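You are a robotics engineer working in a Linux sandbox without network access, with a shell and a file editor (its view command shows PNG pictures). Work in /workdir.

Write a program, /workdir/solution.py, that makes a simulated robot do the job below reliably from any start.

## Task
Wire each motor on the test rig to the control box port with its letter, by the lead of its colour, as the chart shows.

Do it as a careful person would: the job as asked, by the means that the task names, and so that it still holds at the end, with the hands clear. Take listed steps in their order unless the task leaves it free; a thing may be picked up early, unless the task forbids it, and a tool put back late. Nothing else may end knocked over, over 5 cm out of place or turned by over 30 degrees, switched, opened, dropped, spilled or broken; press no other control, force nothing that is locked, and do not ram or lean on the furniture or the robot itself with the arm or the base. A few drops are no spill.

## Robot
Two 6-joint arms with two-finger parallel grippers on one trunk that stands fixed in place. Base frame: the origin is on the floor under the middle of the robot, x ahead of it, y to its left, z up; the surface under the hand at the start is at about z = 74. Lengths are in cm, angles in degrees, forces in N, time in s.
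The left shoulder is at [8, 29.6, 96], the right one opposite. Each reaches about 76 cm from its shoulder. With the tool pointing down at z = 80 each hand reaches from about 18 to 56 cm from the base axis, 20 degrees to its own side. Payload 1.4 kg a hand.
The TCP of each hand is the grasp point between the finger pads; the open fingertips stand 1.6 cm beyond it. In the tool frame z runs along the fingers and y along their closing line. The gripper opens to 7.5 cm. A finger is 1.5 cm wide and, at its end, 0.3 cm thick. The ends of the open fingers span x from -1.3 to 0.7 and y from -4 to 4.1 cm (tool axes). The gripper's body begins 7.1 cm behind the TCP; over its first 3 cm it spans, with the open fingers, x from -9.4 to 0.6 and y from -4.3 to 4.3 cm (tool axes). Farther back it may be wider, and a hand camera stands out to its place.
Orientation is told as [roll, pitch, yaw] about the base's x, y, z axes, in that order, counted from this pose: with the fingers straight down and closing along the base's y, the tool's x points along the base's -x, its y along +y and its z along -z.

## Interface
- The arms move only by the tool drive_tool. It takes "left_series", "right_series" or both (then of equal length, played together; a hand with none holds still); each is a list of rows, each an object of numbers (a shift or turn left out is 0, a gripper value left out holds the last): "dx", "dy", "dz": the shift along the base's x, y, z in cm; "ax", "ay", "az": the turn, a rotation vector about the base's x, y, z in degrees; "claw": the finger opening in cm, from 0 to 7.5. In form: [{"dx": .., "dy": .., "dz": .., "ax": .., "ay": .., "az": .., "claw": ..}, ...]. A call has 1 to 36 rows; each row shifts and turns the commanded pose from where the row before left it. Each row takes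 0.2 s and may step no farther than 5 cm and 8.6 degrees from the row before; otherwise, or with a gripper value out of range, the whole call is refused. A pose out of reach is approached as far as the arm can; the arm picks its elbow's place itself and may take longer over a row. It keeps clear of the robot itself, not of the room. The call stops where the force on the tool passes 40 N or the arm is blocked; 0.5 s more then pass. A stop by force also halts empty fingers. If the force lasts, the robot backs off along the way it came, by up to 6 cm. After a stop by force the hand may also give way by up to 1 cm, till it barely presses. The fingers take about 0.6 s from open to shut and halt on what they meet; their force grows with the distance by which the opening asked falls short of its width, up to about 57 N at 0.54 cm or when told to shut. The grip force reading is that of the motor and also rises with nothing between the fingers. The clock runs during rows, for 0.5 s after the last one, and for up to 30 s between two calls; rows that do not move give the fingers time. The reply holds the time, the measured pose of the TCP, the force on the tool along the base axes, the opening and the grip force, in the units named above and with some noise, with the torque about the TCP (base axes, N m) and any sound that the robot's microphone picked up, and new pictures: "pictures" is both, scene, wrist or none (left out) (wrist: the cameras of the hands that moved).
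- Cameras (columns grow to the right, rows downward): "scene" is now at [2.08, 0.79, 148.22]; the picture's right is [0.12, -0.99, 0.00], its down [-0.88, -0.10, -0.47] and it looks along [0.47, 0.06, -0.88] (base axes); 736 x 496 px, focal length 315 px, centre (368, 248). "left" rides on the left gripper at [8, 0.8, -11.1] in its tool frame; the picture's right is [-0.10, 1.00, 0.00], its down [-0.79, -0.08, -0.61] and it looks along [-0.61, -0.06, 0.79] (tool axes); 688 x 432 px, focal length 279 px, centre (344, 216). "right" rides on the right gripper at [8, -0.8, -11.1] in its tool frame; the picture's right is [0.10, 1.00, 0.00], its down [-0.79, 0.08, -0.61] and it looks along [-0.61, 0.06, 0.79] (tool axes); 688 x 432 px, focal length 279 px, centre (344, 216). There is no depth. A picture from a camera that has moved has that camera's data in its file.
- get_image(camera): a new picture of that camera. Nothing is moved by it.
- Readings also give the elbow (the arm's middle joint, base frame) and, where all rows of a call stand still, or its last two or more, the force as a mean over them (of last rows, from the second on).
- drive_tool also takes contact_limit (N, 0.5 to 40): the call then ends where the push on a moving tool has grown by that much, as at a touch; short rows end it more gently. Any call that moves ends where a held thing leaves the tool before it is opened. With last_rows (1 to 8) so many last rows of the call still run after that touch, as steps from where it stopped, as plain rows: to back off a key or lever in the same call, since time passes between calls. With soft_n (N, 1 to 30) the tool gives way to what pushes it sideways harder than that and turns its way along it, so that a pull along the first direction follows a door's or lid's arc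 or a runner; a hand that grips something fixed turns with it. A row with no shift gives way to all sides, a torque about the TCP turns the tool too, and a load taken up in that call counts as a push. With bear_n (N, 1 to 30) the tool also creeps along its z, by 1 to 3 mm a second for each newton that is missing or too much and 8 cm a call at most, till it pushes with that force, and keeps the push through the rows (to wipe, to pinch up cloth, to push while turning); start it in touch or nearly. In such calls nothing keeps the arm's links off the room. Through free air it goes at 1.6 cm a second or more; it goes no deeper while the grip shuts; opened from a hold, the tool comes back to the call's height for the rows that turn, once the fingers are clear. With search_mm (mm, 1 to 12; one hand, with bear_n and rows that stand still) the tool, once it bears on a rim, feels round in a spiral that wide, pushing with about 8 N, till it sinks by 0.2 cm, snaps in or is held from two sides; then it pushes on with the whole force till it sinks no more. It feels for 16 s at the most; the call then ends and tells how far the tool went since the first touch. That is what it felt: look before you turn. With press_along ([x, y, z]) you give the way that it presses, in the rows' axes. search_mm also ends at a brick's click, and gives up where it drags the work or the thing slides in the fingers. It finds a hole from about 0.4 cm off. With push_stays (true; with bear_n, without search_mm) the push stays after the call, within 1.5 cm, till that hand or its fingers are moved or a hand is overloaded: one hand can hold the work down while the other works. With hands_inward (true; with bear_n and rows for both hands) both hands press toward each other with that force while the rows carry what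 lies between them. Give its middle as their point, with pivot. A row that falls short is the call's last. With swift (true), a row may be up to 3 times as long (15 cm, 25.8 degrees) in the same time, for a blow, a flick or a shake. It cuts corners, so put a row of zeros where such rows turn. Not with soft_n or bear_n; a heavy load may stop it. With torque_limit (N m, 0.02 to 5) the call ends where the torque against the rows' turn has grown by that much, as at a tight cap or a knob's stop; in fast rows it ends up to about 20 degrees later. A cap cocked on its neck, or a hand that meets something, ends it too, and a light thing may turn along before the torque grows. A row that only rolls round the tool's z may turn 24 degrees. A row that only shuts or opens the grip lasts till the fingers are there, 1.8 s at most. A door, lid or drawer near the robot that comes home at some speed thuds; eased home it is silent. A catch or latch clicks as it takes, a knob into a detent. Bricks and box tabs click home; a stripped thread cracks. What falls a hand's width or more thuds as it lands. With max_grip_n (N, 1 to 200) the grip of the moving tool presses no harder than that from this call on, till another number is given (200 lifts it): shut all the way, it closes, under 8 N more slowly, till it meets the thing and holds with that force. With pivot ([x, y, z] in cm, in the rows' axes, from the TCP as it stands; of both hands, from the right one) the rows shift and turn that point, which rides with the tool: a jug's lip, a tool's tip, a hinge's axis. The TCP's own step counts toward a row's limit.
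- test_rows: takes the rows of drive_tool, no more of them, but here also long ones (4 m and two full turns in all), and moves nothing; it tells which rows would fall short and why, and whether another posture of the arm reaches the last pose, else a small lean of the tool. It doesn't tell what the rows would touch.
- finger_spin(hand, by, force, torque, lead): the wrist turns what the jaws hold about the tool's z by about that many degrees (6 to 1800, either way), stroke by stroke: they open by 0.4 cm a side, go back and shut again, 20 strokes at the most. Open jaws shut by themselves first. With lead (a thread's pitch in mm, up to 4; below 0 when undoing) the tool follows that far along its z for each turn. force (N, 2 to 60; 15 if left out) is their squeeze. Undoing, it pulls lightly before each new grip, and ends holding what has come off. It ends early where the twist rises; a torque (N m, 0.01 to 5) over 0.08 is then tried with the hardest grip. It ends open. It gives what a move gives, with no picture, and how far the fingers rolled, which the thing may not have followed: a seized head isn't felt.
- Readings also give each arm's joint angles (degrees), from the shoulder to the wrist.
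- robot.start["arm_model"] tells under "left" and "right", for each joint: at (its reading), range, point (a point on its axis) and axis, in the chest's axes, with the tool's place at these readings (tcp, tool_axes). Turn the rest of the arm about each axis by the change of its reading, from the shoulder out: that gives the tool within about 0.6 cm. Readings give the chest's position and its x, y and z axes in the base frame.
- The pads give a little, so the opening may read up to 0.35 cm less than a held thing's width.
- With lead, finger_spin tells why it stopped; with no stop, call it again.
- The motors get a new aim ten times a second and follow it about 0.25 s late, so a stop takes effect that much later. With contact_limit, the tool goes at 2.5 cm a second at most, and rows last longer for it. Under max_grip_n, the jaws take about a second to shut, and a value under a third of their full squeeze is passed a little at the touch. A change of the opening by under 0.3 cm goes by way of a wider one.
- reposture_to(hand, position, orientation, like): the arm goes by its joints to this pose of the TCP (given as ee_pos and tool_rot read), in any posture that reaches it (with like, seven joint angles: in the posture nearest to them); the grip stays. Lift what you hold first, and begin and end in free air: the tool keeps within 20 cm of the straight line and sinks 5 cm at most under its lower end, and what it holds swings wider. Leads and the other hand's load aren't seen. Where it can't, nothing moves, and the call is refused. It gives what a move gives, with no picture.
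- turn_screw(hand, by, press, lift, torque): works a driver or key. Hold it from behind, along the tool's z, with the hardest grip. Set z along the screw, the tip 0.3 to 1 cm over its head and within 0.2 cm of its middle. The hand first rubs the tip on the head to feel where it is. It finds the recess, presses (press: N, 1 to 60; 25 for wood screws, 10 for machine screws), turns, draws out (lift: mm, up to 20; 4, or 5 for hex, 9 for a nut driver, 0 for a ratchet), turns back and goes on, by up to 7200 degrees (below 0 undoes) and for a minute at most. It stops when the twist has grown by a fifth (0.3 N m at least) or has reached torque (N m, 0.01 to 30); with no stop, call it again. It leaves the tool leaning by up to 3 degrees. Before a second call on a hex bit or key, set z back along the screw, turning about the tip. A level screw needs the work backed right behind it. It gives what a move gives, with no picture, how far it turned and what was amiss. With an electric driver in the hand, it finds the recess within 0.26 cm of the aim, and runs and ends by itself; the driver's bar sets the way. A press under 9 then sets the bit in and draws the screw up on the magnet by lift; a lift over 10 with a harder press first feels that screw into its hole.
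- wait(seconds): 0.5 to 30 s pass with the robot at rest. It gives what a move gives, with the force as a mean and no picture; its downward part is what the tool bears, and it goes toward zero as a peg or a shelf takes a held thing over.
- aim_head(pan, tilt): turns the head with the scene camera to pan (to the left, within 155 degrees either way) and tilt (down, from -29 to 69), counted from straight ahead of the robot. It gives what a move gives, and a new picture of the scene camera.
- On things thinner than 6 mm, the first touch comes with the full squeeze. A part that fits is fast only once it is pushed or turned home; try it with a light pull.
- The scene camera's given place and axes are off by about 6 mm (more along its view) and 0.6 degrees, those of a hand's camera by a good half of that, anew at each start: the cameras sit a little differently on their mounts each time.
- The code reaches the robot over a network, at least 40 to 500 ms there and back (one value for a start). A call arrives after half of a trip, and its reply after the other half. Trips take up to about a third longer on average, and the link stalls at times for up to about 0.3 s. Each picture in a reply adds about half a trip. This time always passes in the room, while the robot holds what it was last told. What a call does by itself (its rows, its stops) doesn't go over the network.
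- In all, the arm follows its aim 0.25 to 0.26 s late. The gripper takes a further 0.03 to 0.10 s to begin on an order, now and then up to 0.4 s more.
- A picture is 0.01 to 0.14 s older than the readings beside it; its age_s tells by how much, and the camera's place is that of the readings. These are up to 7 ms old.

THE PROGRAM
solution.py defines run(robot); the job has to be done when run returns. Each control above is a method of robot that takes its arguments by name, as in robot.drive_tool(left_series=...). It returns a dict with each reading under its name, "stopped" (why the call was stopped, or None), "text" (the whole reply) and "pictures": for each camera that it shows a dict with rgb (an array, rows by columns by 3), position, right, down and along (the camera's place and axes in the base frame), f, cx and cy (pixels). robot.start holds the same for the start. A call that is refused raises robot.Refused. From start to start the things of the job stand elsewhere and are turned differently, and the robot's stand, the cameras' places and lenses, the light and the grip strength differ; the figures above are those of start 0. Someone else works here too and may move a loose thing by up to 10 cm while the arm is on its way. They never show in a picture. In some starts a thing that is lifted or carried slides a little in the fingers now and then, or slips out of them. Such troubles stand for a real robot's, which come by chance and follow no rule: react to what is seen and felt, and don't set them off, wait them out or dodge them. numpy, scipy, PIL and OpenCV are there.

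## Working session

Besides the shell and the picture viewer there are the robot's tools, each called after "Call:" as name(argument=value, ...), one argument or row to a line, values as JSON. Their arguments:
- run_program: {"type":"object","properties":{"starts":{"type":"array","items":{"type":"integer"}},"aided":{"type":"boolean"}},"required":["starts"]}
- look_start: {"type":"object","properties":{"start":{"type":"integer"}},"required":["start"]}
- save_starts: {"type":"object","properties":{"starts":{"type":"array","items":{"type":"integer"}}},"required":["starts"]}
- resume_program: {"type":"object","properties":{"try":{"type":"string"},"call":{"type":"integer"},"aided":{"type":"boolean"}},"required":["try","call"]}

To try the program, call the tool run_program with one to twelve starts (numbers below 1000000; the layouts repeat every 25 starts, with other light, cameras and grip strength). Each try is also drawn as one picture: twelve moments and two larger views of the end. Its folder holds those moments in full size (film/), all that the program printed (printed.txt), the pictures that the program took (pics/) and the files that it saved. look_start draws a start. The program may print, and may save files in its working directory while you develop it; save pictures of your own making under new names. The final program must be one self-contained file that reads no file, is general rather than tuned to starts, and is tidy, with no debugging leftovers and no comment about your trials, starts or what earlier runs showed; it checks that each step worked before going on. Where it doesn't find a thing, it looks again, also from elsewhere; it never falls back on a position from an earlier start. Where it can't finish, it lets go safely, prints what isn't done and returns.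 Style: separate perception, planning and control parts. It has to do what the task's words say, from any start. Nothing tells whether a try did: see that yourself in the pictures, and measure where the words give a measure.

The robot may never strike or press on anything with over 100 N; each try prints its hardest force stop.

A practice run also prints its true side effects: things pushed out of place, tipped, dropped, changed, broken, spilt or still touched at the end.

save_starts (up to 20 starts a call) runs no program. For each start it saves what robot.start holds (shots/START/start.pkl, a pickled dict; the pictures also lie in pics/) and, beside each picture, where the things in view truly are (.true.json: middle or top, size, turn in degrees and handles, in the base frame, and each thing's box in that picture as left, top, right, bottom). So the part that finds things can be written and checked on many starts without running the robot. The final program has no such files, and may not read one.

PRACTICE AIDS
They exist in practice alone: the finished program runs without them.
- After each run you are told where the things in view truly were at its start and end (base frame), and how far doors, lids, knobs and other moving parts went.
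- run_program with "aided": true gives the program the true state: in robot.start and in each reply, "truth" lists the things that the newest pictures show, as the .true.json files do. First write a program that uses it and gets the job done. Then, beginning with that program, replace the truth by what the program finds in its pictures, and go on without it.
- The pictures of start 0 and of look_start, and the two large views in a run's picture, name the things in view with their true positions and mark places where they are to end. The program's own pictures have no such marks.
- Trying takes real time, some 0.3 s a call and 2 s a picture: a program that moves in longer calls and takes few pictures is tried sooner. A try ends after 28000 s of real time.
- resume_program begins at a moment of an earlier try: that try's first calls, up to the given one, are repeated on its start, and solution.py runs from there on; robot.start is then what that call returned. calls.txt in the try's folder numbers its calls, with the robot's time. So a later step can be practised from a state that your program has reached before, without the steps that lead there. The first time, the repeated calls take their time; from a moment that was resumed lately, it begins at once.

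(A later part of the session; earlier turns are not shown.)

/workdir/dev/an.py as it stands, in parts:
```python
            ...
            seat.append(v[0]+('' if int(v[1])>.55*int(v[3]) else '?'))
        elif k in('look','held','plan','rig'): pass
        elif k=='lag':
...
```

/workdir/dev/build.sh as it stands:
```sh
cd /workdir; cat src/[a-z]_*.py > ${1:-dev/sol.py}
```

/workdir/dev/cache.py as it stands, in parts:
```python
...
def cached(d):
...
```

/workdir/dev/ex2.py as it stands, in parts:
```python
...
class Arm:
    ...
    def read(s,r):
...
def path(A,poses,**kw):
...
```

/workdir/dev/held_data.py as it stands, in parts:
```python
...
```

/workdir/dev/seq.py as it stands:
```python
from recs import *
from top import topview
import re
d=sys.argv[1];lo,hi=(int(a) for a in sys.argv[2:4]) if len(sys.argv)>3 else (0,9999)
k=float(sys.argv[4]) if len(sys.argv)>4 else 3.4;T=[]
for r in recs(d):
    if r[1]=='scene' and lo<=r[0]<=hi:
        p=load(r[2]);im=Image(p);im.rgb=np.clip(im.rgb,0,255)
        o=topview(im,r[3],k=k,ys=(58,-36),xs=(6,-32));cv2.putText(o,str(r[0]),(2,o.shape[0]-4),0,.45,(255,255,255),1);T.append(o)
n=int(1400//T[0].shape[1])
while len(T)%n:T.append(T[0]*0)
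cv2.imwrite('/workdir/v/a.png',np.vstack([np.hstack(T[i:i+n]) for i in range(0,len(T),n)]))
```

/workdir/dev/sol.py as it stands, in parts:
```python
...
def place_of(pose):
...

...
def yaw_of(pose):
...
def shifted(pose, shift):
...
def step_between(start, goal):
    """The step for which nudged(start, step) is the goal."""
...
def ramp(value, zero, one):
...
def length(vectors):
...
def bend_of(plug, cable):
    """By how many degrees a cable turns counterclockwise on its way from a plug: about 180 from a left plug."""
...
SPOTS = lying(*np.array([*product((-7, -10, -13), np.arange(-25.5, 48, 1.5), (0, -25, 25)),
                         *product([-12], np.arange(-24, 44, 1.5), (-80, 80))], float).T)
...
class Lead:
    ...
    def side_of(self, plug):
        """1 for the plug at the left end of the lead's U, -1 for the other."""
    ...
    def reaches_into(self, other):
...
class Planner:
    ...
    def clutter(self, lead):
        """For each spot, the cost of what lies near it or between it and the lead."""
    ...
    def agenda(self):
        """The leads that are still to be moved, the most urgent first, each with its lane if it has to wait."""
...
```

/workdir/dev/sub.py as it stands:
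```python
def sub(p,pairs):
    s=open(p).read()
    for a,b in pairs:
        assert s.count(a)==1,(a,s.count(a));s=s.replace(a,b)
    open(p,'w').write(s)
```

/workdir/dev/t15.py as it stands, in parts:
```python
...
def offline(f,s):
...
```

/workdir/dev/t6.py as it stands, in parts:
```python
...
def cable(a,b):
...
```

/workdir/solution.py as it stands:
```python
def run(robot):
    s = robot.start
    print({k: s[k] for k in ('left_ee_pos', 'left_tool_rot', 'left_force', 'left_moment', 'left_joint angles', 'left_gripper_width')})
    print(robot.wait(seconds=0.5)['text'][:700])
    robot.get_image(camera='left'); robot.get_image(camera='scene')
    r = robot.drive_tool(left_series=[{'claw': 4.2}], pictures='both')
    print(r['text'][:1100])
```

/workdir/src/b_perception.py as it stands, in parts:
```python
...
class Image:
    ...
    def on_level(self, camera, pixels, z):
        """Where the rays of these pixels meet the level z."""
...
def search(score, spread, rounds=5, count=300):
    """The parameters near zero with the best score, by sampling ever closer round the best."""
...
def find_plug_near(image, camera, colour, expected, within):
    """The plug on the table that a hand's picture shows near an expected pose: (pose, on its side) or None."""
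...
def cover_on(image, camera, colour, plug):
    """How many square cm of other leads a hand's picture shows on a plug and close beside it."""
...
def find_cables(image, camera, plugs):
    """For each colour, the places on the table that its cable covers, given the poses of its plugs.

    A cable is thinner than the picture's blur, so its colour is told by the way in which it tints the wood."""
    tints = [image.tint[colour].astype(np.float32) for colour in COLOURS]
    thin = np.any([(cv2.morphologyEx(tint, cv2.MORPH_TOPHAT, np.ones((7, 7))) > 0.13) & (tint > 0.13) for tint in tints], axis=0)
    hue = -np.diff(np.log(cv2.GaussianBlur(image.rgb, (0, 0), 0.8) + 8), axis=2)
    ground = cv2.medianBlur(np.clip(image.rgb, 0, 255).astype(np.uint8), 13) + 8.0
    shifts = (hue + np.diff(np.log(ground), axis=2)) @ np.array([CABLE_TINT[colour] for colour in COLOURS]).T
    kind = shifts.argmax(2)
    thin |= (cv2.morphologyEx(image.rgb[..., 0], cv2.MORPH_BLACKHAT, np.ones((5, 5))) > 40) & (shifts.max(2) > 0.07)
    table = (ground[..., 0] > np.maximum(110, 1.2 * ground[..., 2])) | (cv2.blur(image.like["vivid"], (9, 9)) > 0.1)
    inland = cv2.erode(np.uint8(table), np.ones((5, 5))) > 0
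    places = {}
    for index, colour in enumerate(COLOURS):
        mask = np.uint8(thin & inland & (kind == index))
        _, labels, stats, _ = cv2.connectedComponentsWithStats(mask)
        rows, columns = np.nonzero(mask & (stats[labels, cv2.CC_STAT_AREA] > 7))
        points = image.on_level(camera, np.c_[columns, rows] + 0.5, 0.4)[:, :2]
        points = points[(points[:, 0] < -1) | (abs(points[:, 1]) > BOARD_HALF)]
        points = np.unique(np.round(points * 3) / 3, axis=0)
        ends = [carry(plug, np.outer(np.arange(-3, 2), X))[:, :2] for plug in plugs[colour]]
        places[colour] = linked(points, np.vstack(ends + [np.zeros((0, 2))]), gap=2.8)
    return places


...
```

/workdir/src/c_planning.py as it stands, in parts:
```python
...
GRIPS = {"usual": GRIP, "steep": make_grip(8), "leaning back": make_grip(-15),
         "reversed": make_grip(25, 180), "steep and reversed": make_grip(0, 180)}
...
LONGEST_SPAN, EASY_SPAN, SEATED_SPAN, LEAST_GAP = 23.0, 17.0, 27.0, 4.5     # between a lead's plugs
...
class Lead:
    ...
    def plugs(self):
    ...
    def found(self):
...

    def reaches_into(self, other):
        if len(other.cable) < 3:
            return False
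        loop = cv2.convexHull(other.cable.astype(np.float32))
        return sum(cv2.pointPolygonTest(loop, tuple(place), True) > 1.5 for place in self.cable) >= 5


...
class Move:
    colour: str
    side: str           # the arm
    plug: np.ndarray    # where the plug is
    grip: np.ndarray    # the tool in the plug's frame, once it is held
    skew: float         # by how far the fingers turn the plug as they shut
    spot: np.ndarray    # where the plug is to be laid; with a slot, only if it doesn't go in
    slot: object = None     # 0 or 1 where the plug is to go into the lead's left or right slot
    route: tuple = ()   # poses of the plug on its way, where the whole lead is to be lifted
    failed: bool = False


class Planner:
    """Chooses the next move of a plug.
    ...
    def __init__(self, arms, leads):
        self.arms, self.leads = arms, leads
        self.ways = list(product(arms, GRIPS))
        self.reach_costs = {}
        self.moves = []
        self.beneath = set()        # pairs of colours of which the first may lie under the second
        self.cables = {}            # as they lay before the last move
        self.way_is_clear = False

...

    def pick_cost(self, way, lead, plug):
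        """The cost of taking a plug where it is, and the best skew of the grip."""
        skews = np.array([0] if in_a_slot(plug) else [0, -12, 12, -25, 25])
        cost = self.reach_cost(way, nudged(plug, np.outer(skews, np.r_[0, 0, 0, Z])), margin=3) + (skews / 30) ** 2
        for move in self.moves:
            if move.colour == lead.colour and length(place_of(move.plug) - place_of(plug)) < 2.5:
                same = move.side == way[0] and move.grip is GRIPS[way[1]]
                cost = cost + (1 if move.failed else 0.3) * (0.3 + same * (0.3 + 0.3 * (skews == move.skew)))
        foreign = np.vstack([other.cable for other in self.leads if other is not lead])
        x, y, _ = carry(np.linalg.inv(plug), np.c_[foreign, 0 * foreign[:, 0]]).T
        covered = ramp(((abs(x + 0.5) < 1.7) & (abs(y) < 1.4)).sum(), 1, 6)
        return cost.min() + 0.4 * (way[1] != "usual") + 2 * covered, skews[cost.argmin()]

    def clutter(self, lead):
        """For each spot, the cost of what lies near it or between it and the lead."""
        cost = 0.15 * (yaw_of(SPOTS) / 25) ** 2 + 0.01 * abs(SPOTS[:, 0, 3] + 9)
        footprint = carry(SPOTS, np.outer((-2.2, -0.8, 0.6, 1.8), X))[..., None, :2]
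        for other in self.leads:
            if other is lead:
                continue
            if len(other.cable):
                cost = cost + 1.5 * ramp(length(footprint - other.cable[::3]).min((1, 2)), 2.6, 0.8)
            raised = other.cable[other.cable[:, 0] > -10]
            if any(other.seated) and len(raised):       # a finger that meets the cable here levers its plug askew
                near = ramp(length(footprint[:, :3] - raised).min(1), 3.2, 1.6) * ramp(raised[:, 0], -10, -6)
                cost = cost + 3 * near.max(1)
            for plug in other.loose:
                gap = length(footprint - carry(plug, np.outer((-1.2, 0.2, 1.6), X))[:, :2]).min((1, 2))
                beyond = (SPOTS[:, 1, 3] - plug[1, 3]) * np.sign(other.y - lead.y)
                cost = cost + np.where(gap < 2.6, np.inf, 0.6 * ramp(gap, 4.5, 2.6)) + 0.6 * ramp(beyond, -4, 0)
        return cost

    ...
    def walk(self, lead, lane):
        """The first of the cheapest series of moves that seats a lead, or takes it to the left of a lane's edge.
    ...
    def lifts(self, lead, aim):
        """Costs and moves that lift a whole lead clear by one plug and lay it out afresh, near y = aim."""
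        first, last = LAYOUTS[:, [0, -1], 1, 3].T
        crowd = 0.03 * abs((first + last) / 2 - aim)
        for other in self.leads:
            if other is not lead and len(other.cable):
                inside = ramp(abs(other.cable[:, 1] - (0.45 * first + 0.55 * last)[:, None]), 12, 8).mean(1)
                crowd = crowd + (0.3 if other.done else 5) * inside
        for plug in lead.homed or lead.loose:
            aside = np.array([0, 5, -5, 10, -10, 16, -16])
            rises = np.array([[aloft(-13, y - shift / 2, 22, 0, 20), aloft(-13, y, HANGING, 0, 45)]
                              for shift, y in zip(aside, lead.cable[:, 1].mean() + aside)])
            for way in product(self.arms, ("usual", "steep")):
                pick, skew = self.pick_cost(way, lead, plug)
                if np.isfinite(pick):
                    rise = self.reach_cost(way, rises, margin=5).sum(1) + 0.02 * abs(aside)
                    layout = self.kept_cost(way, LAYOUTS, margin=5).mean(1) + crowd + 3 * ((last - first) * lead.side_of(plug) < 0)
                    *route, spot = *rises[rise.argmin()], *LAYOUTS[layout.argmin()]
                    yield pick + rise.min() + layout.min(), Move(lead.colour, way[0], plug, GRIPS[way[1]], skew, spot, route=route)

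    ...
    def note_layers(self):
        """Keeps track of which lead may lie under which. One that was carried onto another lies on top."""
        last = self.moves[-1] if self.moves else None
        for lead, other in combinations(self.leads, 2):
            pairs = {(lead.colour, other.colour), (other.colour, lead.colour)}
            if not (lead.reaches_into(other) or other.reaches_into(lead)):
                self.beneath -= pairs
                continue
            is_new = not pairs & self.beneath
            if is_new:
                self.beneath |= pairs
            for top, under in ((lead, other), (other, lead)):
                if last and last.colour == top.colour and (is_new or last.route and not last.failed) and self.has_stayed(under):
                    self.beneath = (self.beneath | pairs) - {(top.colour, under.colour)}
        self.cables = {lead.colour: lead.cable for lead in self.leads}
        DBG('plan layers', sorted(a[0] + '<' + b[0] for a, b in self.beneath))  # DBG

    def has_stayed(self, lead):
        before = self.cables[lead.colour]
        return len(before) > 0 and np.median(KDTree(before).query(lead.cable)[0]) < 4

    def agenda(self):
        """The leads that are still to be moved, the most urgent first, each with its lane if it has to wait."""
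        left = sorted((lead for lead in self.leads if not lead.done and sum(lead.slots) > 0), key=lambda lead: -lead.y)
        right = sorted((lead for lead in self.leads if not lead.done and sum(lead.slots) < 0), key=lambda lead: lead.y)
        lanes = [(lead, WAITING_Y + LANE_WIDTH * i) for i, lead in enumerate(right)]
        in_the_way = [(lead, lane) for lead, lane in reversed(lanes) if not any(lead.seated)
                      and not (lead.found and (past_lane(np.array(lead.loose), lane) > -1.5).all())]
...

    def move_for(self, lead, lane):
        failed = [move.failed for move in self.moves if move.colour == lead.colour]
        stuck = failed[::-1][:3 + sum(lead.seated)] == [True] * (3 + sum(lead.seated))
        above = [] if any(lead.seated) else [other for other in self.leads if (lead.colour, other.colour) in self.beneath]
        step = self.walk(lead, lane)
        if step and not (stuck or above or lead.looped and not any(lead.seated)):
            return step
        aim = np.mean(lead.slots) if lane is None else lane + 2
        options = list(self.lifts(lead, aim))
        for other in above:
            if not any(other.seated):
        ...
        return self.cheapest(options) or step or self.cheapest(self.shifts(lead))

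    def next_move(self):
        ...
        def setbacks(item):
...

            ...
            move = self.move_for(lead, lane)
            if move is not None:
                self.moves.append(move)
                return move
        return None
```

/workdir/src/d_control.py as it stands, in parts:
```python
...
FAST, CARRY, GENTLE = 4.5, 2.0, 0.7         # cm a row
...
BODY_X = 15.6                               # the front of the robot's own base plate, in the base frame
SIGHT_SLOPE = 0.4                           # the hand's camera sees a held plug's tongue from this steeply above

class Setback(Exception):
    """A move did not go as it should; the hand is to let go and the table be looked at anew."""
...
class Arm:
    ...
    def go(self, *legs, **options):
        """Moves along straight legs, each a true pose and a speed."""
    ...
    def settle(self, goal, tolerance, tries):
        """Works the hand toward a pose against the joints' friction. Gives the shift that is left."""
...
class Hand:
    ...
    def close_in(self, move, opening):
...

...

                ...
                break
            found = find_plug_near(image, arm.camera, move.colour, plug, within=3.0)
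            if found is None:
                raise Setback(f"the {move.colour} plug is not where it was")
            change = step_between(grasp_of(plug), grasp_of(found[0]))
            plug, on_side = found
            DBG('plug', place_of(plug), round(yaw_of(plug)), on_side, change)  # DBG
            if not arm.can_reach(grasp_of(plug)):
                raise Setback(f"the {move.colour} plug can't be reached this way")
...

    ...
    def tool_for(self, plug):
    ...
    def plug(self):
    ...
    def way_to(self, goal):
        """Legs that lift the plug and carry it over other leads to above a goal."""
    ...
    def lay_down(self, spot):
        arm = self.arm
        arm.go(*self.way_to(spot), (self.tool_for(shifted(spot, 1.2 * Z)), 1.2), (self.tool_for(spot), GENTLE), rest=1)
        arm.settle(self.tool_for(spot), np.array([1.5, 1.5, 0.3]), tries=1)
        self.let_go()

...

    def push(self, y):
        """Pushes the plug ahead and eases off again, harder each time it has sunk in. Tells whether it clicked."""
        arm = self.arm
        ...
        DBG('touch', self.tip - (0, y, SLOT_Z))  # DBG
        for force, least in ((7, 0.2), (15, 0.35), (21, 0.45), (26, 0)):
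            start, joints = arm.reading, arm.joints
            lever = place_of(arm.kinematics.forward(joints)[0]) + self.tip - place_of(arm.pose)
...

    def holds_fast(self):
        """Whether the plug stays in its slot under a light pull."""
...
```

```bash
cd /workdir/dev && cat > t24.py <<'EOF'
from cache import *
for d in sorted(glob.glob('../runs/01[79]*')+glob.glob('../runs/020*')):
    C=cached(d);n=d.split('/')[-1][-7:]
    for (c0,_,_,L0,mv),(c1,_,_,L1,_) in zip(C,C[1:]):
        if not mv: continue
        mc=mv.split()[1];m=next(l for l in L1 if l.colour==mc)
        for a,b in zip(L0,L1):
            if a.colour==mc or any(a.seated) or not(a.found and b.found): continue
            ch=step_between(np.array(a.plugs),np.array(b.plugs));p=length(ch[:,:3]).max();t=abs(ch[:,5]).max()
            cd=np.percentile(KDTree(a.cable).query(b.cable)[0],80)
            gap=np.sort(KDTree(m.cable).query(b.cable)[0])[2]
            if p>1 or cd>1.2: print(n,c0,mc[0],'L' if 'lift' in mv else ' ','moves',a.colour[0],f'plug {p:.1f} {t:.0f} cable {cd:.1f} gap {gap:.1f}','INTO' if m.reaches_into(b) or b.reaches_into(m) else '')
EOF
python t24.py; cat > t25.py <<'EOF'
from cache import *
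for d in sorted(glob.glob('../runs/01[79]*')+glob.glob('../runs/020*')):
    C=cached(d);n=d.split('/')[-1][-7:];prev={}
    for c0,_,_,L0,mv in C:
        for l in L0:
            if any(l.seated) or not l.found: continue
            a,b=l.plugs;ba,bb=bend_of(a,l.cable),bend_of(b,l.cable);sa,sb=l.side_of(a),l.side_of(b)
            if sa<sb or l.looped:
                k=(l.colour,round(a[1,3]),round(b[1,3]))
                if prev.get(l.colour)!=k or mv and mv.split()[1]==l.colour: print(n,c0,l.colour[0],f'dy {a[1,3]-b[1,3]:.1f} dx {a[0,3]-b[0,3]:.1f}',int(ba),int(bb),int(sa),int(sb),'LOOPED' if l.looped else '','<-' if mv and mv.split()[1]==l.colour else '')
                prev[l.colour]=k
EOF
python t25.py
```

```text
start16 8 b L moves y plug 1.6 8 cable 0.9 gap 11.5 
_start8 8 b L moves g plug 1.5 37 cable 1.8 gap 25.2 
_start8 8 b L moves y plug 4.9 71 cable 12.5 gap 5.7 
_start8 18 y   moves g plug 13.2 9 cable 16.7 gap 0.0 INTO
_start8 27 g L moves y plug 11.2 170 cable 17.0 gap 0.0 INTO
_start8 41 y L moves g plug 7.8 18 cable 10.6 gap 4.0 
tart105 22 y L moves g plug 1.2 23 cable 3.0 gap 0.0 
tart109 8 b L moves y plug 3.2 25 cable 4.8 gap 18.7 
tart122 8 b L moves y plug 0.8 30 cable 4.2 gap 9.3 
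tart107 22 y L moves g plug 1.7 24 cable 4.0 gap 0.0 INTO
tart112 8 b L moves y plug 7.8 57 cable 11.9 gap 0.3 INTO
tart115 8 b   moves y plug 2.3 36 cable 5.1 gap 0.3 INTO
tart115 15 b   moves y plug 3.6 3 cable 1.1 gap 0.3 
tart115 115 y   moves b plug 0.7 19 cable 2.7 gap 0.3 
tart115 122 y   moves b plug 3.3 6 cable 1.1 gap 0.0 
tart115 129 y   moves b plug 0.5 11 cable 1.7 gap 0.0 
tart115 138 y   moves b plug 1.0 20 cable 3.1 gap 0.3 INTO
tart115 145 y   moves b plug 10.1 26 cable 8.6 gap 0.3 INTO
tart115 152 y   moves b plug 4.9 4 cable 1.5 gap 0.3 
tart115 165 y   moves b plug 5.3 7 cable 1.7 gap 0.3 
tart115 291 b L moves y plug 3.8 48 cable 3.9 gap 0.1 INTO
tart115 314 b   moves y plug 2.2 9 cable 0.7 gap 0.0 INTO
tart123 22 y L moves g plug 0.6 20 cable 2.7 gap 10.2 
start16 8 y dy 3.1 dx 6.8 -230 205 -1 1 LOOPED 
start16 18 y dy 1.5 dx 5.4 -210 220 -1 1 LOOPED <-
_start8 27 y dy 9.7 dx 4.7 -235 220 -1 1 LOOPED 
_start8 55 g dy 9.8 dx -1.0 -220 230 -1 1 LOOPED <-
_start8 104 y dy 8.5 dx 6.4 -225 235 -1 1 LOOPED 
_start8 135 y dy 8.5 dx 6.4 -225 230 -1 1 LOOPED <-
tart112 37 y dy 9.8 dx 5.0 -230 220 -1 1 LOOPED <-
tart115 165 b dy 0.7 dx 4.4 -150 200 -1 1 LOOPED 
tart115 181 b dy 0.8 dx 4.4 -170 190 -1 1 LOOPED <-
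tart115 192 b dy 3.9 dx -2.3 -210 200 -1 1 LOOPED <-
tart115 323 y dy 7.1 dx -5.4 -220 235 -1 1 LOOPED <-
```

```bash
cd /workdir/dev && python - <<'EOF'
from cache import *
for c0,_,_,L0,mv in cached('../runs/020_start112')[:6]:
    l=L0[3];a,b=l.plugs;print(c0,place_of(a)[:2],int(yaw_of(a)),place_of(b)[:2],int(yaw_of(b)),bend_of(a,l.cable),bend_of(b,l.cable),l.side_of(a),l.side_of(b),mv[:90])
EOF
python seq.py ../runs/020_start112 0 60 4.5
```

```text
8 [-10.08  12.44] -26 [-12.33   6.97] -23 185.0 -170.0 1.0 -1.0 MOVE blue left usual [-8.99 28.29] 29 0 -> [-7. 45.] 0 slot lift
18 [-11.02  17.58] -83 [-13.31  14.67] -66 15.0 -150.0 1.0 -1.0 MOVE blue left usual [-6.76 44.9 ] 0 0 -> [-7. 47.] 0 slot lift
28 [-11.23  17.8 ] -81 [-13.38  14.9 ] -66 200.0 -165.0 1.0 -1.0 MOVE yellow left usual [-11.23  17.8 ] -81 0 -> [-7. 30.] 0 slot None
37 [-7.03 29.5 ] -2 [-11.98  19.69] -65 -230.0 220.0 -1.0 1.0 MOVE yellow left usual [-7.03 29.5 ] -3 0 -> [-7. 21.] 0 slot lift
47 [-15.46  30.29] 48 [-6.96 20.95] 19 165.0 -135.0 1.0 -1.0 MOVE yellow left usual [-6.96 20.95] 20 0 -> [-13.  24.] 0 slot None
54 [-15.54  30.29] 19 [-13.05  23.81] 13 175.0 -165.0 1.0 -1.0 MOVE green left usual [-8.3  -0.46] -19 0 -> [-10.   9.] 0 slot None
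```

View /workdir/v/a.png

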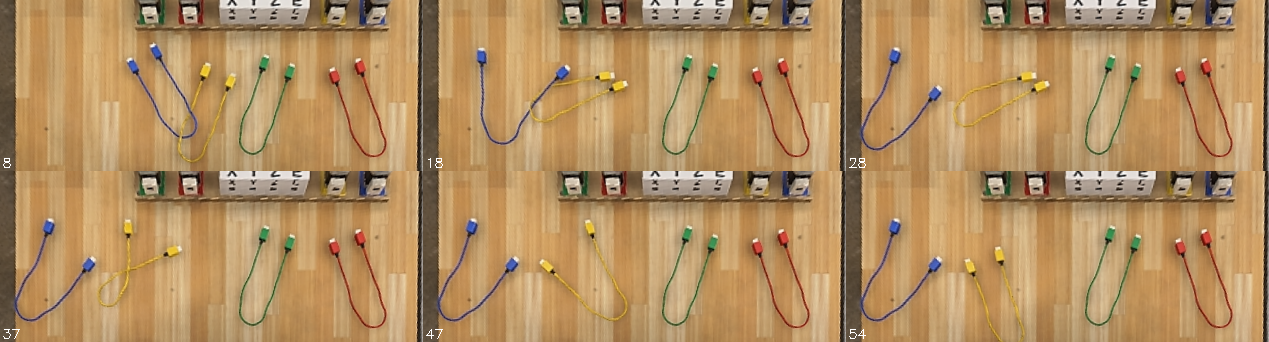

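```bash
cd /workdir/dev && python - <<'EOF'
from sub import sub
sub('../src/b_perception.py',[
("""        points = image.on_level(camera, np.c_[columns, rows] + 0.5, 0.4)[:, :2]
        points = points[""","""        pixels = np.c_[columns, rows] + 0.5
        points = image.on_level(camera, pixels, 0.4)
        if all(plug[2, 3] > SLOT_Z - 1 for plug in plugs[colour]):      # it hangs from its slots
            points = image.on_level(camera, pixels, 0.4 + 3 * ramp(points[:, :1], -16, -4))
        points = points[:, :2]
        points = points["""),
])
sub('../src/c_planning.py',[
("""    failed: bool = False
""","""    failed: bool = False
    covered: bool = False   # whether it failed as another lead lay across the plug
    insist: bool = False    # whether the plug is to be taken even so
"""),
("""        self.cables = {}            # as they lay before the last move
""","""        self.hooked = set()         # those of them of which one has dragged the other
        self.before = {}            # the leads as they lay before the last move
"""),
("""        for move in self.moves:
            if move.colour == lead.colour and length(place_of(move.plug) - place_of(plug)) < 2.5:
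                same = move.side == way[0] and move.grip is GRIPS[way[1]]
                cost = cost + (1 if move.failed else 0.3) * (0.3 + same * (0.3 + 0.3 * (skews == move.skew)))
""","""        for move in self.visits(lead.colour, plug):
            same = move.side == way[0] and move.grip is GRIPS[way[1]]
            cost = cost + 4 * move.covered + (1 if move.failed else 0.3) * (0.3 + same * (0.3 + 0.3 * (skews == move.skew)))
"""),
("""    def pick_cost(self, way, lead, plug):
""","""    def visits(self, colour, plug):
        \"\"\"The earlier moves that went for a plug at this place.\"\"\"
        return [move for move in self.moves if move.colour == colour and length(place_of(move.plug - plug)) < 2.5]

    def pick_cost(self, way, lead, plug):
"""),
("""                cost = cost + 1.5 * ramp(length(footprint - other.cable[::3]).min((1, 2)), 2.6, 0.8)
""","""                cost = cost + 8 * ramp(length(footprint - other.cable[::3]).min((1, 2)), 3.4, 1.0) ** 2
"""),
("""        cramp = 6 * (apart[..., 1] < LEAST_GAP - 1) + 0.4 * ramp(apart[..., 1], LEAST_GAP + 1.5, LEAST_GAP - 1) \\
            + np.where(span < LEAST_GAP, np.inf, 0)
""","""        cramp = np.interp(apart[..., 1], (-1, 1, 2.5, 3.5, 6), (26, 6, 6, 0.4, 0)) + np.where(span < LEAST_GAP, np.inf, 0)
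"""),
("""                crowd = crowd + (0.3 if other.done else 5) * inside
""","""                crowd = crowd + 5 * inside
"""),
("""            if not (lead.reaches_into(other) or other.reaches_into(lead)):
                self.beneath -= pairs
                continue
""","""            if not lead.touches(other):
                self.hooked -= pairs
            elif last and last.colour in (lead.colour, other.colour):
                if last.route and not last.failed:
                    self.hooked -= pairs
                elif self.was_dragged(other if last.colour == lead.colour else lead):
                    self.hooked |= pairs
            if pairs <= self.hooked:
                self.beneath |= pairs
                continue
            if not (lead.reaches_into(other) or other.reaches_into(lead)):
                self.beneath -= pairs
                continue
"""),
("""        self.cables = {lead.colour: lead.cable for lead in self.leads}
""","""        self.before = {lead.colour: copy(lead) for lead in self.leads}
"""),
("""    def has_stayed(self, lead):
        before = self.cables[lead.colour]
        return len(before) > 0 and np.median(KDTree(before).query(lead.cable)[0]) < 4
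""","""    def has_stayed(self, lead):
        return np.median(lead.gaps_to(self.before[lead.colour])) < 4

    def was_dragged(self, lead):
        before = self.before[lead.colour]
        if any(lead.seated) or not (lead.found and before.found):
            return False
        shifts = length(place_of(np.array(lead.plugs) - np.array(before.plugs)))
        return shifts.max() > 1.5 or np.percentile(lead.gaps_to(before), 80) > 2
"""),
("""    def reaches_into(self, other):
""","""    def gaps_to(self, other):
        \"\"\"How far each place of its cable is from the other's.\"\"\"
        return KDTree(other.cable).query(self.cable)[0] if len(self.cable) and len(other.cable) else np.array([np.inf])

    def touches(self, other):
        return (self.gaps_to(other) < 0.8).sum() >= 3

    def reaches_into(self, other):
"""),
("""        failed = [move.failed for move in self.moves if move.colour == lead.colour]
        stuck = failed[::-1][:3 + sum(lead.seated)] == [True] * (3 + sum(lead.seated))
        above = [] if any(lead.seated) else [other for other in self.leads if (lead.colour, other.colour) in self.beneath]
        step = self.walk(lead, lane)
        if step and not (stuck or above or lead.looped and not any(lead.seated)):
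            return step
""","""        failed = [move.failed for move in self.moves if move.colour == lead.colour]
        stuck = failed[::-1][:3 + sum(lead.seated)] == [True] * (3 + sum(lead.seated))
        above = [] if any(lead.seated) else [other for other in self.leads if (lead.colour, other.colour) in self.beneath]
        step = self.walk(lead, lane)
        if step and not (stuck or above or self.is_covered(step) or lead.looped and not any(lead.seated)):
            return step
"""),
("""    def move_for(self, lead, lane):
""","""    def is_covered(self, move):
        return any(visit.covered for visit in self.visits(move.colour, move.plug))

    def move_for(self, lead, lane):
"""),
("""            if move is not None:
                self.moves.append(move)
""","""            if move is not None:
                move.insist = self.is_covered(move)
                self.moves.append(move)
"""),
])
sub('../src/d_control.py',[
("""            found = find_plug_near(image, arm.camera, move.colour, plug, within=3.0)
            if found is None:
""","""            found = find_plug_near(image, arm.camera, move.colour, plug, within=3.0)
            DBG('cover', round(cover_on(image, arm.camera, move.colour, found[0] if found else plug), 2))  # DBG
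            if not move.insist and cover_on(image, arm.camera, move.colour, found[0] if found else plug) > 0.55:
                move.covered = True
                raise Setback(f"another lead lies across the {move.colour} plug")
            if found is None:
"""),
("""        arm.go(*self.way_to(spot), (self.tool_for(shifted(spot, 1.2 * Z)), 1.2), (self.tool_for(spot), GENTLE), rest=1)
        arm.settle(self.tool_for(spot), np.array([1.5, 1.5, 0.3]), tries=1)
""","""        low = self.tool_for(shifted(spot, 0.2 * Z))
        arm.go(*self.way_to(spot), (shifted(low, Z), 1.2), (low, GENTLE), rest=1)
        arm.settle(low, np.array([1.5, 1.5, 0.35]), tries=1)
"""),
("""    def push(self, y):
""","""    def push(self, y, stages=((7, 0.2), (15, 0.35), (21, 0.45), (26, 0))):
"""),
("""        for force, least in ((7, 0.2), (15, 0.35), (21, 0.45), (26, 0)):
""","""        for force, least in stages:
"""),
])
EOF
grep -n "def press_home" -A8 ../src/d_control.py; python - <<'EOF'
import glob,re
for d in sorted(glob.glob('/workdir/runs/01[6789]*')+glob.glob('/workdir/runs/02*')):
    L=open(d+'/log.txt').read().split('\n') if glob.glob(d+'/log.txt') else []
    for i,l in enumerate(L):
        if l.startswith('MOVE') and re.search(r'\[\s*-1\.2 ',l) and 'lift' not in l:
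            print(d.split('/')[-1],l[:60]);
            for x in L[i+1:i+25]:
                if x.startswith('survey'):break
                if x.split()[:1] in(['touch'],['push'],['tug'],['stopped']): print('    ',x[:120])
EOF
```

```text
424:    def press_home(self, y):
425-        """Sets the plug that is held in the slot at y straight and makes sure that it is fast."""
426-        if self.push(y) or self.holds_fast():
427-            return self.let_go()
428-        self.draw_back()
429-        self.plug_in(y)
430-
431-    def inspect(self, slots):
432-        """Those of two neighbouring slots, each a lead and a y, where the camera does not show a plug straight and home."""
020_start117 MOVE blue right usual [ -1.2 -24. ] 0 0 -> [-13.  -25.5] 0 s
     touch [ 0.81 -0.07  0.01]
     push 7 [ 0.82 -0.06  0.01] None [1.3, 0.8, 2.5]
     push 15 [ 0.84 -0.09 -0.01] None [-4.7, -1.4, 1.1]
     push 21 [ 0.81  0.09 -0.02] None [-1.0, 0.3, 2.5]
     stopped stopped in row 25 (right hand): the force on the tool passed [-1.7, -0.4, -0.1] [ -2.36 -24.02   4.52] call 298
     push 26 [ 0.79 -0.05  0.02] None [-1.7, -0.4, -0.1]
     tug 0.010705218736898114
020_start117 MOVE blue right usual [ -1.2 -24. ] 0 0 -> [-13.  -25.5] 0 s
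     touch [ 0.81 -0.08  0.01]
     push 7 [ 0.84 -0.11  0.02] None [5.8, 1.2, -0.4]
     push 15 [ 0.86 -0.08 -0.  ] None [1.3, 0.2, 0.5]
     push 21 [ 0.86 -0.13  0.  ] None [-1.7, 0.6, 1.1]
     stopped stopped in row 24 (right hand): the force on the tool passed [-1.6, 0.5, -1.5] [ -2.3  -24.17   4.57] call 316
     push 26 [ 0.84 -0.18  0.  ] None [-1.6, 0.5, -1.5]
     tug 0.026420010382890657
020_start124 MOVE red left usual [-1.2 15.5] 0 0 -> [-7. 15.] 0 slot 0
     touch [0.81 0.04 0.  ]
     push 7 [ 0.83  0.04 -0.01] None [0.6, -1.7, 3.4]
     push 15 [ 0.81 -0.01  0.03] None [1.9, -1.2, 1.3]
     push 21 [ 0.81 -0.04  0.04] None [0.7, -0.6, -0.1]
     stopped stopped in row 25 (left hand): the arm was blocked; the comm [-1.0, 1.2, -0.4] [-2.19 15.57  4.73] call 322
     push 26 [0.82 0.09 0.05] None [-1.0, 1.2, -0.4]
     tug 0.07180954167049691
020_start124 MOVE red left usual [-1.2 15.5] 0 0 -> [-7. 15.] 0 slot 0
     touch [ 0.81 -0.    0.  ]
     push 7 [ 0.81 -0.03 -0.  ] None [-0.2, 0.1, 1.3]
     push 15 [ 0.82 -0.03 -0.  ] None [0.4, -0.3, 0.1]
     push 21 [ 0.83 -0.05  0.  ] None [0.2, -0.7, 2.2]
     stopped stopped in row 26 (left hand): the arm was blocked; the comm [0.2, 0.9, -0.1] [-2.3  15.54  4.52] call 341
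     push 26 [0.85 0.05 0.04] None [0.2, 0.9, -0.1]
     tug 0.07368941317237843
```

```bash
cd /workdir/dev && python - <<'EOF'
from sub import sub
sub('../src/d_control.py',[
("""    def push(self, y, stages=((7, 0.2), (15, 0.35), (21, 0.45), (26, 0))):
""","""    def push(self, y, stages=PUSHES):
"""),
("""        if self.push(y) or self.holds_fast():
""","""        if self.push(y, PUSHES[:2]) or self.holds_fast():
"""),
("""SIGHT_SLOPE = 0.4 ""","""PUSHES = (7, 0.2), (15, 0.35), (21, 0.45), (26, 0)      # forces, each with the depth that allows the next
SIGHT_SLOPE = 0.4 """),
])
EOF
cd /workdir && sh dev/build.sh && cat > dev/t26.py <<'EOF'
"""plays whole walks on paper from recorded states"""
import sys;sys.path.insert(0,'dev')
from t15 import *
import os
os.chdir('dev');from cache import cached;os.chdir('..')
def play(f,s):
    job=offline(f,s);P=job.planner;P.way_is_clear=True;out=[]
    lead=P.agenda()[0][0];costs=[]
    sol.DBG=lambda *a: costs.append(a[3]) if a[0]=='plan' else None
    T=[]
    for _ in range(12):
        if lead.done:break
        m=P.walk(lead,None)
        if m is None: out.append('NONE');break
        i=[k for k,p in enumerate(lead.loose) if p is m.plug][0]
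        if m.slot is None:
            c=P.clutter(lead)[[k for k in range(len(SPOTS)) if np.allclose(SPOTS[k],m.spot)][0]]
            lead.loose[i]=m.spot;out.append(f"{m.side[0]}({m.spot[0,3]:.0f},{m.spot[1,3]:.0f},{yaw_of(m.spot):.0f})c{c:.1f}");T.append(m.spot)
        else: lead.loose.pop(i);lead.seated[m.slot]=True;out.append(m.side[0]+'slot%d'%m.slot)
        lead.loose.sort(key=lambda p:-p[1,3])
    print(f.split('/')[1][-8:],lead.colour,costs[0],*out)
for d in sorted(glob.glob('runs/019*')+glob.glob('runs/020*')):
    C=cached(d)
    for n in (2,3):
        c=[x for x in C if sum(l.done for l in x[3])==n and sum(sum(l.seated) for l in x[3])==2*n]
        if c: play(c[0][1][3:],int(d.split('start')[1]))
EOF
python dev/t26.py
```

```text
start102 yellow 8.36 l(-7,10,0)c0.0 l(-7,20,25)c1.1 l(-7,-3,0)c0.0 l(-13,2,-25)c0.2 rslot1 rslot0
start102 blue 10.84 l(-7,20,25)c1.4 l(-13,24,25)c0.3 l(-13,2,-25)c0.2 l(-7,10,0)c0.0 r(-10,-12,0)c0.3 lslot0 rslot1
start104 yellow 8.67 l(-7,10,0)c0.0 l(-13,24,25)c0.5 l(-13,2,-25)c0.2 l(-7,10,0)c0.0 r(-7,-12,0)c0.0 rslot0 rslot1
start104 blue 10.58 l(-7,20,25)c1.3 l(-13,24,25)c0.4 l(-13,2,-25)c0.2 l(-7,10,0)c0.0 r(-10,-10,0)c0.1 lslot0 rslot1
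start105 yellow 8.52 l(-7,10,0)c0.0 l(-13,24,25)c0.3 l(-13,2,-25)c0.2 l(-7,10,0)c0.0 r(-7,-12,0)c0.0 lslot0 rslot1
start105 blue 10.51 l(-7,20,25)c1.4 l(-13,24,25)c0.3 l(-13,2,-25)c0.2 l(-7,10,0)c0.0 l(-10,-10,0)c0.1 lslot0 rslot1
start106 yellow 8.69 l(-7,10,0)c0.0 l(-13,24,25)c0.5 l(-13,2,0)c0.2 l(-7,10,0)c0.0 r(-7,-12,0)c0.0 rslot0 rslot1
start106 blue 10.61 l(-7,20,25)c1.2 l(-13,24,25)c0.5 l(-13,2,-25)c0.2 l(-7,10,0)c0.1 r(-10,-10,0)c0.1 rslot0 rslot1
start109 yellow 8.47 l(-7,10,0)c0.0 l(-13,24,25)c0.2 l(-13,2,-25)c0.2 l(-7,10,0)c0.0 r(-7,-12,0)c0.0 rslot0 rslot1
start109 blue 11.53 l(-10,27,0)c0.0 l(-7,33,0)c0.0 l(-7,10,0)c0.0 l(-13,24,25)c0.2 l(-13,2,-25)c0.2 l(-7,10,0)c0.0 r(-10,-10,0)c0.5 rslot0 rslot1
start118 yellow 8.69 l(-7,10,0)c0.0 l(-13,24,25)c0.5 l(-13,2,-25)c0.2 l(-7,10,0)c0.0 l(-7,-12,0)c0.0 lslot0 rslot1
start118 blue 11.04 l(-7,20,25)c1.3 l(-13,24,25)c0.5 l(-13,2,-25)c0.2 l(-7,10,0)c0.0 l(-10,-12,0)c0.3 lslot0 rslot1
start119 yellow 7.8 l(-7,10,0)c0.1 l(-7,20,0)c0.7 l(-7,-3,0)c0.0 l(-13,2,0)c0.1 rslot1 lslot0
start119 blue 10.61 l(-7,20,0)c0.4 l(-13,26,25)c0.2 l(-13,3,-25)c0.9 l(-7,10,0)c0.1 l(-10,-10,0)c0.6 lslot0 rslot1
start122 yellow 8.07 l(-7,10,0)c0.0 l(-7,20,25)c0.8 r(-7,-3,0)c0.0 l(-13,2,-25)c0.2 rslot1 rslot0
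start122 blue 11.45 l(-10,27,0)c0.0 l(-7,33,0)c0.0 l(-7,10,0)c0.0 l(-13,24,25)c0.5 l(-13,2,-25)c0.2 l(-7,10,0)c0.0 r(-10,-10,0)c0.1 rslot0 rslot1
start107 yellow 8.53 l(-7,10,0)c0.0 l(-13,24,25)c0.3 l(-13,2,-25)c0.2 l(-7,10,0)c0.0 r(-7,-12,0)c0.0 rslot0 rslot1
start107 blue 10.07 l(-7,20,25)c0.9 l(-13,24,25)c0.3 l(-13,2,-25)c0.2 l(-7,10,0)c0.0 r(-10,-10,0)c0.1 rslot0 rslot1
start110 yellow 9.71 l(-7,10,0)c0.0 l(-7,20,25)c1.7 r(-7,-2,0)c0.0 l(-7,10,0)c0.0 r(-7,-12,0)c0.0 rslot0 rslot1
start110 blue 12.7 l(-10,27,0)c0.0 l(-7,33,0)c0.0 l(-7,10,0)c0.0 l(-7,20,25)c1.5 l(-10,-2,0)c0.0 l(-7,10,0)c0.0 r(-7,-10,0)c0.3 rslot0 rslot1
start111 yellow 9.98 l(-7,10,0)c0.0 l(-7,20,25)c2.1 l(-7,-2,0)c0.0 l(-7,10,0)c0.0 r(-7,-12,0)c0.0 lslot0 rslot1
start111 blue 12.66 l(-10,27,0)c0.0 l(-7,33,0)c0.0 l(-7,10,0)c0.0 l(-7,20,25)c1.7 l(-7,-2,0)c0.0 l(-7,10,0)c0.0 l(-10,-10,0)c0.5 lslot0 rslot1
start112 yellow 8.71 l(-7,10,0)c0.1 l(-13,24,25)c0.2 l(-13,2,-25)c0.2 l(-7,10,0)c0.1 r(-7,-12,0)c0.0 rslot0 rslot1
start112 blue 11.29 l(-10,27,0)c0.0 l(-7,33,0)c0.0 l(-7,10,0)c0.0 l(-13,24,25)c0.2 l(-13,2,-25)c0.2 l(-7,10,0)c0.0 r(-10,-10,0)c0.1 rslot0 rslot1
start113 yellow 8.46 l(-7,10,0)c0.0 l(-13,24,25)c0.3 l(-13,2,-25)c0.2 l(-7,10,0)c0.0 r(-7,-12,0)c0.0 rslot0 rslot1
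start113 blue 11.18 l(-7,20,25)c1.7 l(-13,24,25)c0.5 l(-13,2,-25)c0.3 l(-7,10,0)c0.0 r(-7,-10,0)c0.1 rslot0 rslot1
start114 yellow 8.6 l(-7,10,0)c0.0 l(-13,24,25)c0.5 l(-13,2,-25)c0.2 l(-7,10,0)c0.0 l(-7,-12,0)c0.0 lslot0 rslot1
start114 blue 11.03 l(-7,20,25)c1.4 l(-13,24,25)c0.7 l(-13,2,-25)c0.2 l(-7,10,0)c0.0 l(-10,-10,0)c0.1 lslot0 rslot1
start115 yellow 8.58 l(-7,10,0)c0.2 l(-7,20,25)c1.2 l(-7,-3,0)c0.0 l(-13,2,-25)c0.2 rslot1 lslot0
start115 blue 12.11 r(-13,-6,-25)c4.6 rslot0 rslot1
start117 yellow 8.52 l(-7,10,0)c0.0 l(-13,24,25)c0.3 l(-13,2,-25)c0.2 l(-7,10,0)c0.0 l(-7,-12,0)c0.0 lslot0 rslot1
start117 blue 12.9 l(-7,20,25)c1.4 l(-13,24,25)c0.3 l(-13,2,-25)c0.2 l(-7,10,0)c0.0 l(-13,-8,-25)c2.4 lslot0 rslot1
start120 yellow 9.47 l(-7,10,0)c0.0 l(-7,20,25)c1.4 l(-7,-2,0)c0.0 l(-7,10,0)c0.0 r(-7,-12,0)c0.0 rslot0 rslot1
start120 blue 12.14 l(-10,27,0)c0.0 l(-7,33,0)c0.0 l(-7,10,0)c0.0 l(-7,20,25)c1.6 l(-7,-2,0)c0.0 l(-7,10,0)c0.0 r(-10,-10,0)c0.1 lslot0 rslot1
start121 yellow 10.6 l(-7,10,0)c0.0 l(-7,20,25)c1.4 l(-7,-3,0)c0.0 l(-13,2,-25)c0.2 rslot1 rslot0
start121 blue 9.93 l(-7,20,25)c0.6 l(-13,24,25)c0.5 l(-13,2,0)c0.2 l(-7,10,0)c0.0 r(-7,-10,0)c0.1 rslot0 rslot1
start123 yellow 8.58 l(-7,10,0)c0.0 l(-13,24,25)c0.3 l(-13,2,-25)c0.2 l(-7,10,0)c0.0 r(-7,-12,0)c0.0 rslot0 rslot1
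start123 blue 10.37 l(-7,20,25)c1.2 l(-13,24,25)c0.3 l(-13,2,-25)c0.2 l(-7,10,0)c0.0 r(-10,-10,0)c0.1 rslot0 rslot1
start124 yellow 9.33 l(-7,10,0)c0.0 l(-7,20,25)c1.2 l(-7,-2,0)c0.0 l(-7,10,0)c0.0 r(-7,-12,0)c0.0 lslot0 rslot1
start124 blue 11.83 l(-10,27,0)c0.0 l(-7,33,0)c0.0 l(-7,10,0)c0.0 l(-7,20,25)c0.9 l(-7,-2,0)c0.0 l(-7,10,0)c0.0 l(-10,-12,0)c0.3 lslot0 rslot1
```

```bash
cd /workdir && sed -i "s/elif k in('look','held','plan','rig'): pass/elif k=='cover' and float(l.split()[1])<.4: pass\n        elif k in('look','held','plan','rig'): pass/" dev/an.py dev/lg.py && sh dev/build.sh solution.py && cp solution.py dev/sol_021.py && python -c "import solution" && python dev/t15.py 2>&1 | tail -30
```

```text
runs/015_start16/pics/048_scene.png
   survey r00(-6,-14,-32)(-10,-19,-35) g00(-6,3,0)(-6,-3,-0) b00(-15,38,118)(-8,19,-62) y00(-18,25,60)(-7,10,17) call 0
   [('r', [180, -170]), ('g', [175, -170]), ('b', [260, -89]), ('y', [135, -145])]
   plan layers []
   ('blue', 'left', array([-8., 19.]), None, array([-13.,  34.])) 0.8
runs/015_start22/pics/032_scene.png
   survey r00(-7,-23,-6)(-7,-29,-5) g00(-14,-6,18)(-12,-12,22) b00(-16,39,127)(-8,19,-63) y00(-6,16,-42)(-12,10,-53) call 0
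   [('r', [175, -170]), ('g', [180, -165]), ('b', [270, -320]), ('y', [180, -160])]
   plan layers []
   ('blue', 'left', array([-16.,  39.]), 'lift', array([-7., 45.])) 1.0
runs/015_start0/pics/044_scene.png
   survey r00(-10,-15,-12)(-11,-20,-9) g00(-7,-1,-9)(-8,-7,-11) b00(-7,48,34)(-18,28,-93) y00(-7,24,-1)(-17,9,-59) call 0
   [('r', [180, -170]), ('g', [175, -170]), ('b', [-300, 275]), ('y', [130, -130])]
   plan layers []
   ('blue', 'left', array([-7., 48.]), 'lift', array([-7., 33.])) 0.8
runs/014_start8/pics/340_scene.png
   survey r11 g11 b10(-16,-6,-58) y01(-2,-4,-50) call 0
   [('r', [190, -140]), ('g', [85, 15]), ('b', [145, -60]), ('y', [185, -170])]
   plan layers ['b<y', 'g<r', 'g<y', 'r<g', 'r<y', 'y<b', 'y<g', 'y<r']
   ('blue', 'right', array([-16.,  -6.]), 1, array([ -7., -20.])) 0.7
runs/015_start8/pics/028_scene.png
   survey r00(-10,-14,3)(-10,-20,0) g00(-5,12,-60)(-10,5,-60) b00(-7,49,-1)(-16,32,-48) y00(-11,19,-51)(-13,18,-112) call 0
   [('r', [175, -165]), ('g', [10, -140]), ('b', [130, -130]), ('y', [-25, 35])]
   plan layers ['b<y', 'g<y', 'y<b', 'y<g']
   ('blue', 'left', array([-7., 49.]), 'lift', array([-7., 47.])) 1.1
runs/015_start22/pics/010_scene.png
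   survey r00(-7,-23,-6)(-7,-29,-4) g00(-14,-6,19)(-12,-12,23) b00(-10,28,18)(-7,23,15) y00(-7,16,-18)(-12,10,-20) call 0
   [('r', [180, -175]), ('g', [190, -175]), ('b', [180, -170]), ('y', [150, -190])]
   plan layers ['b<y', 'y<b']
   ('blue', 'left', array([-10.,  28.]), 'lift', array([-7., 45.])) 1.1
```

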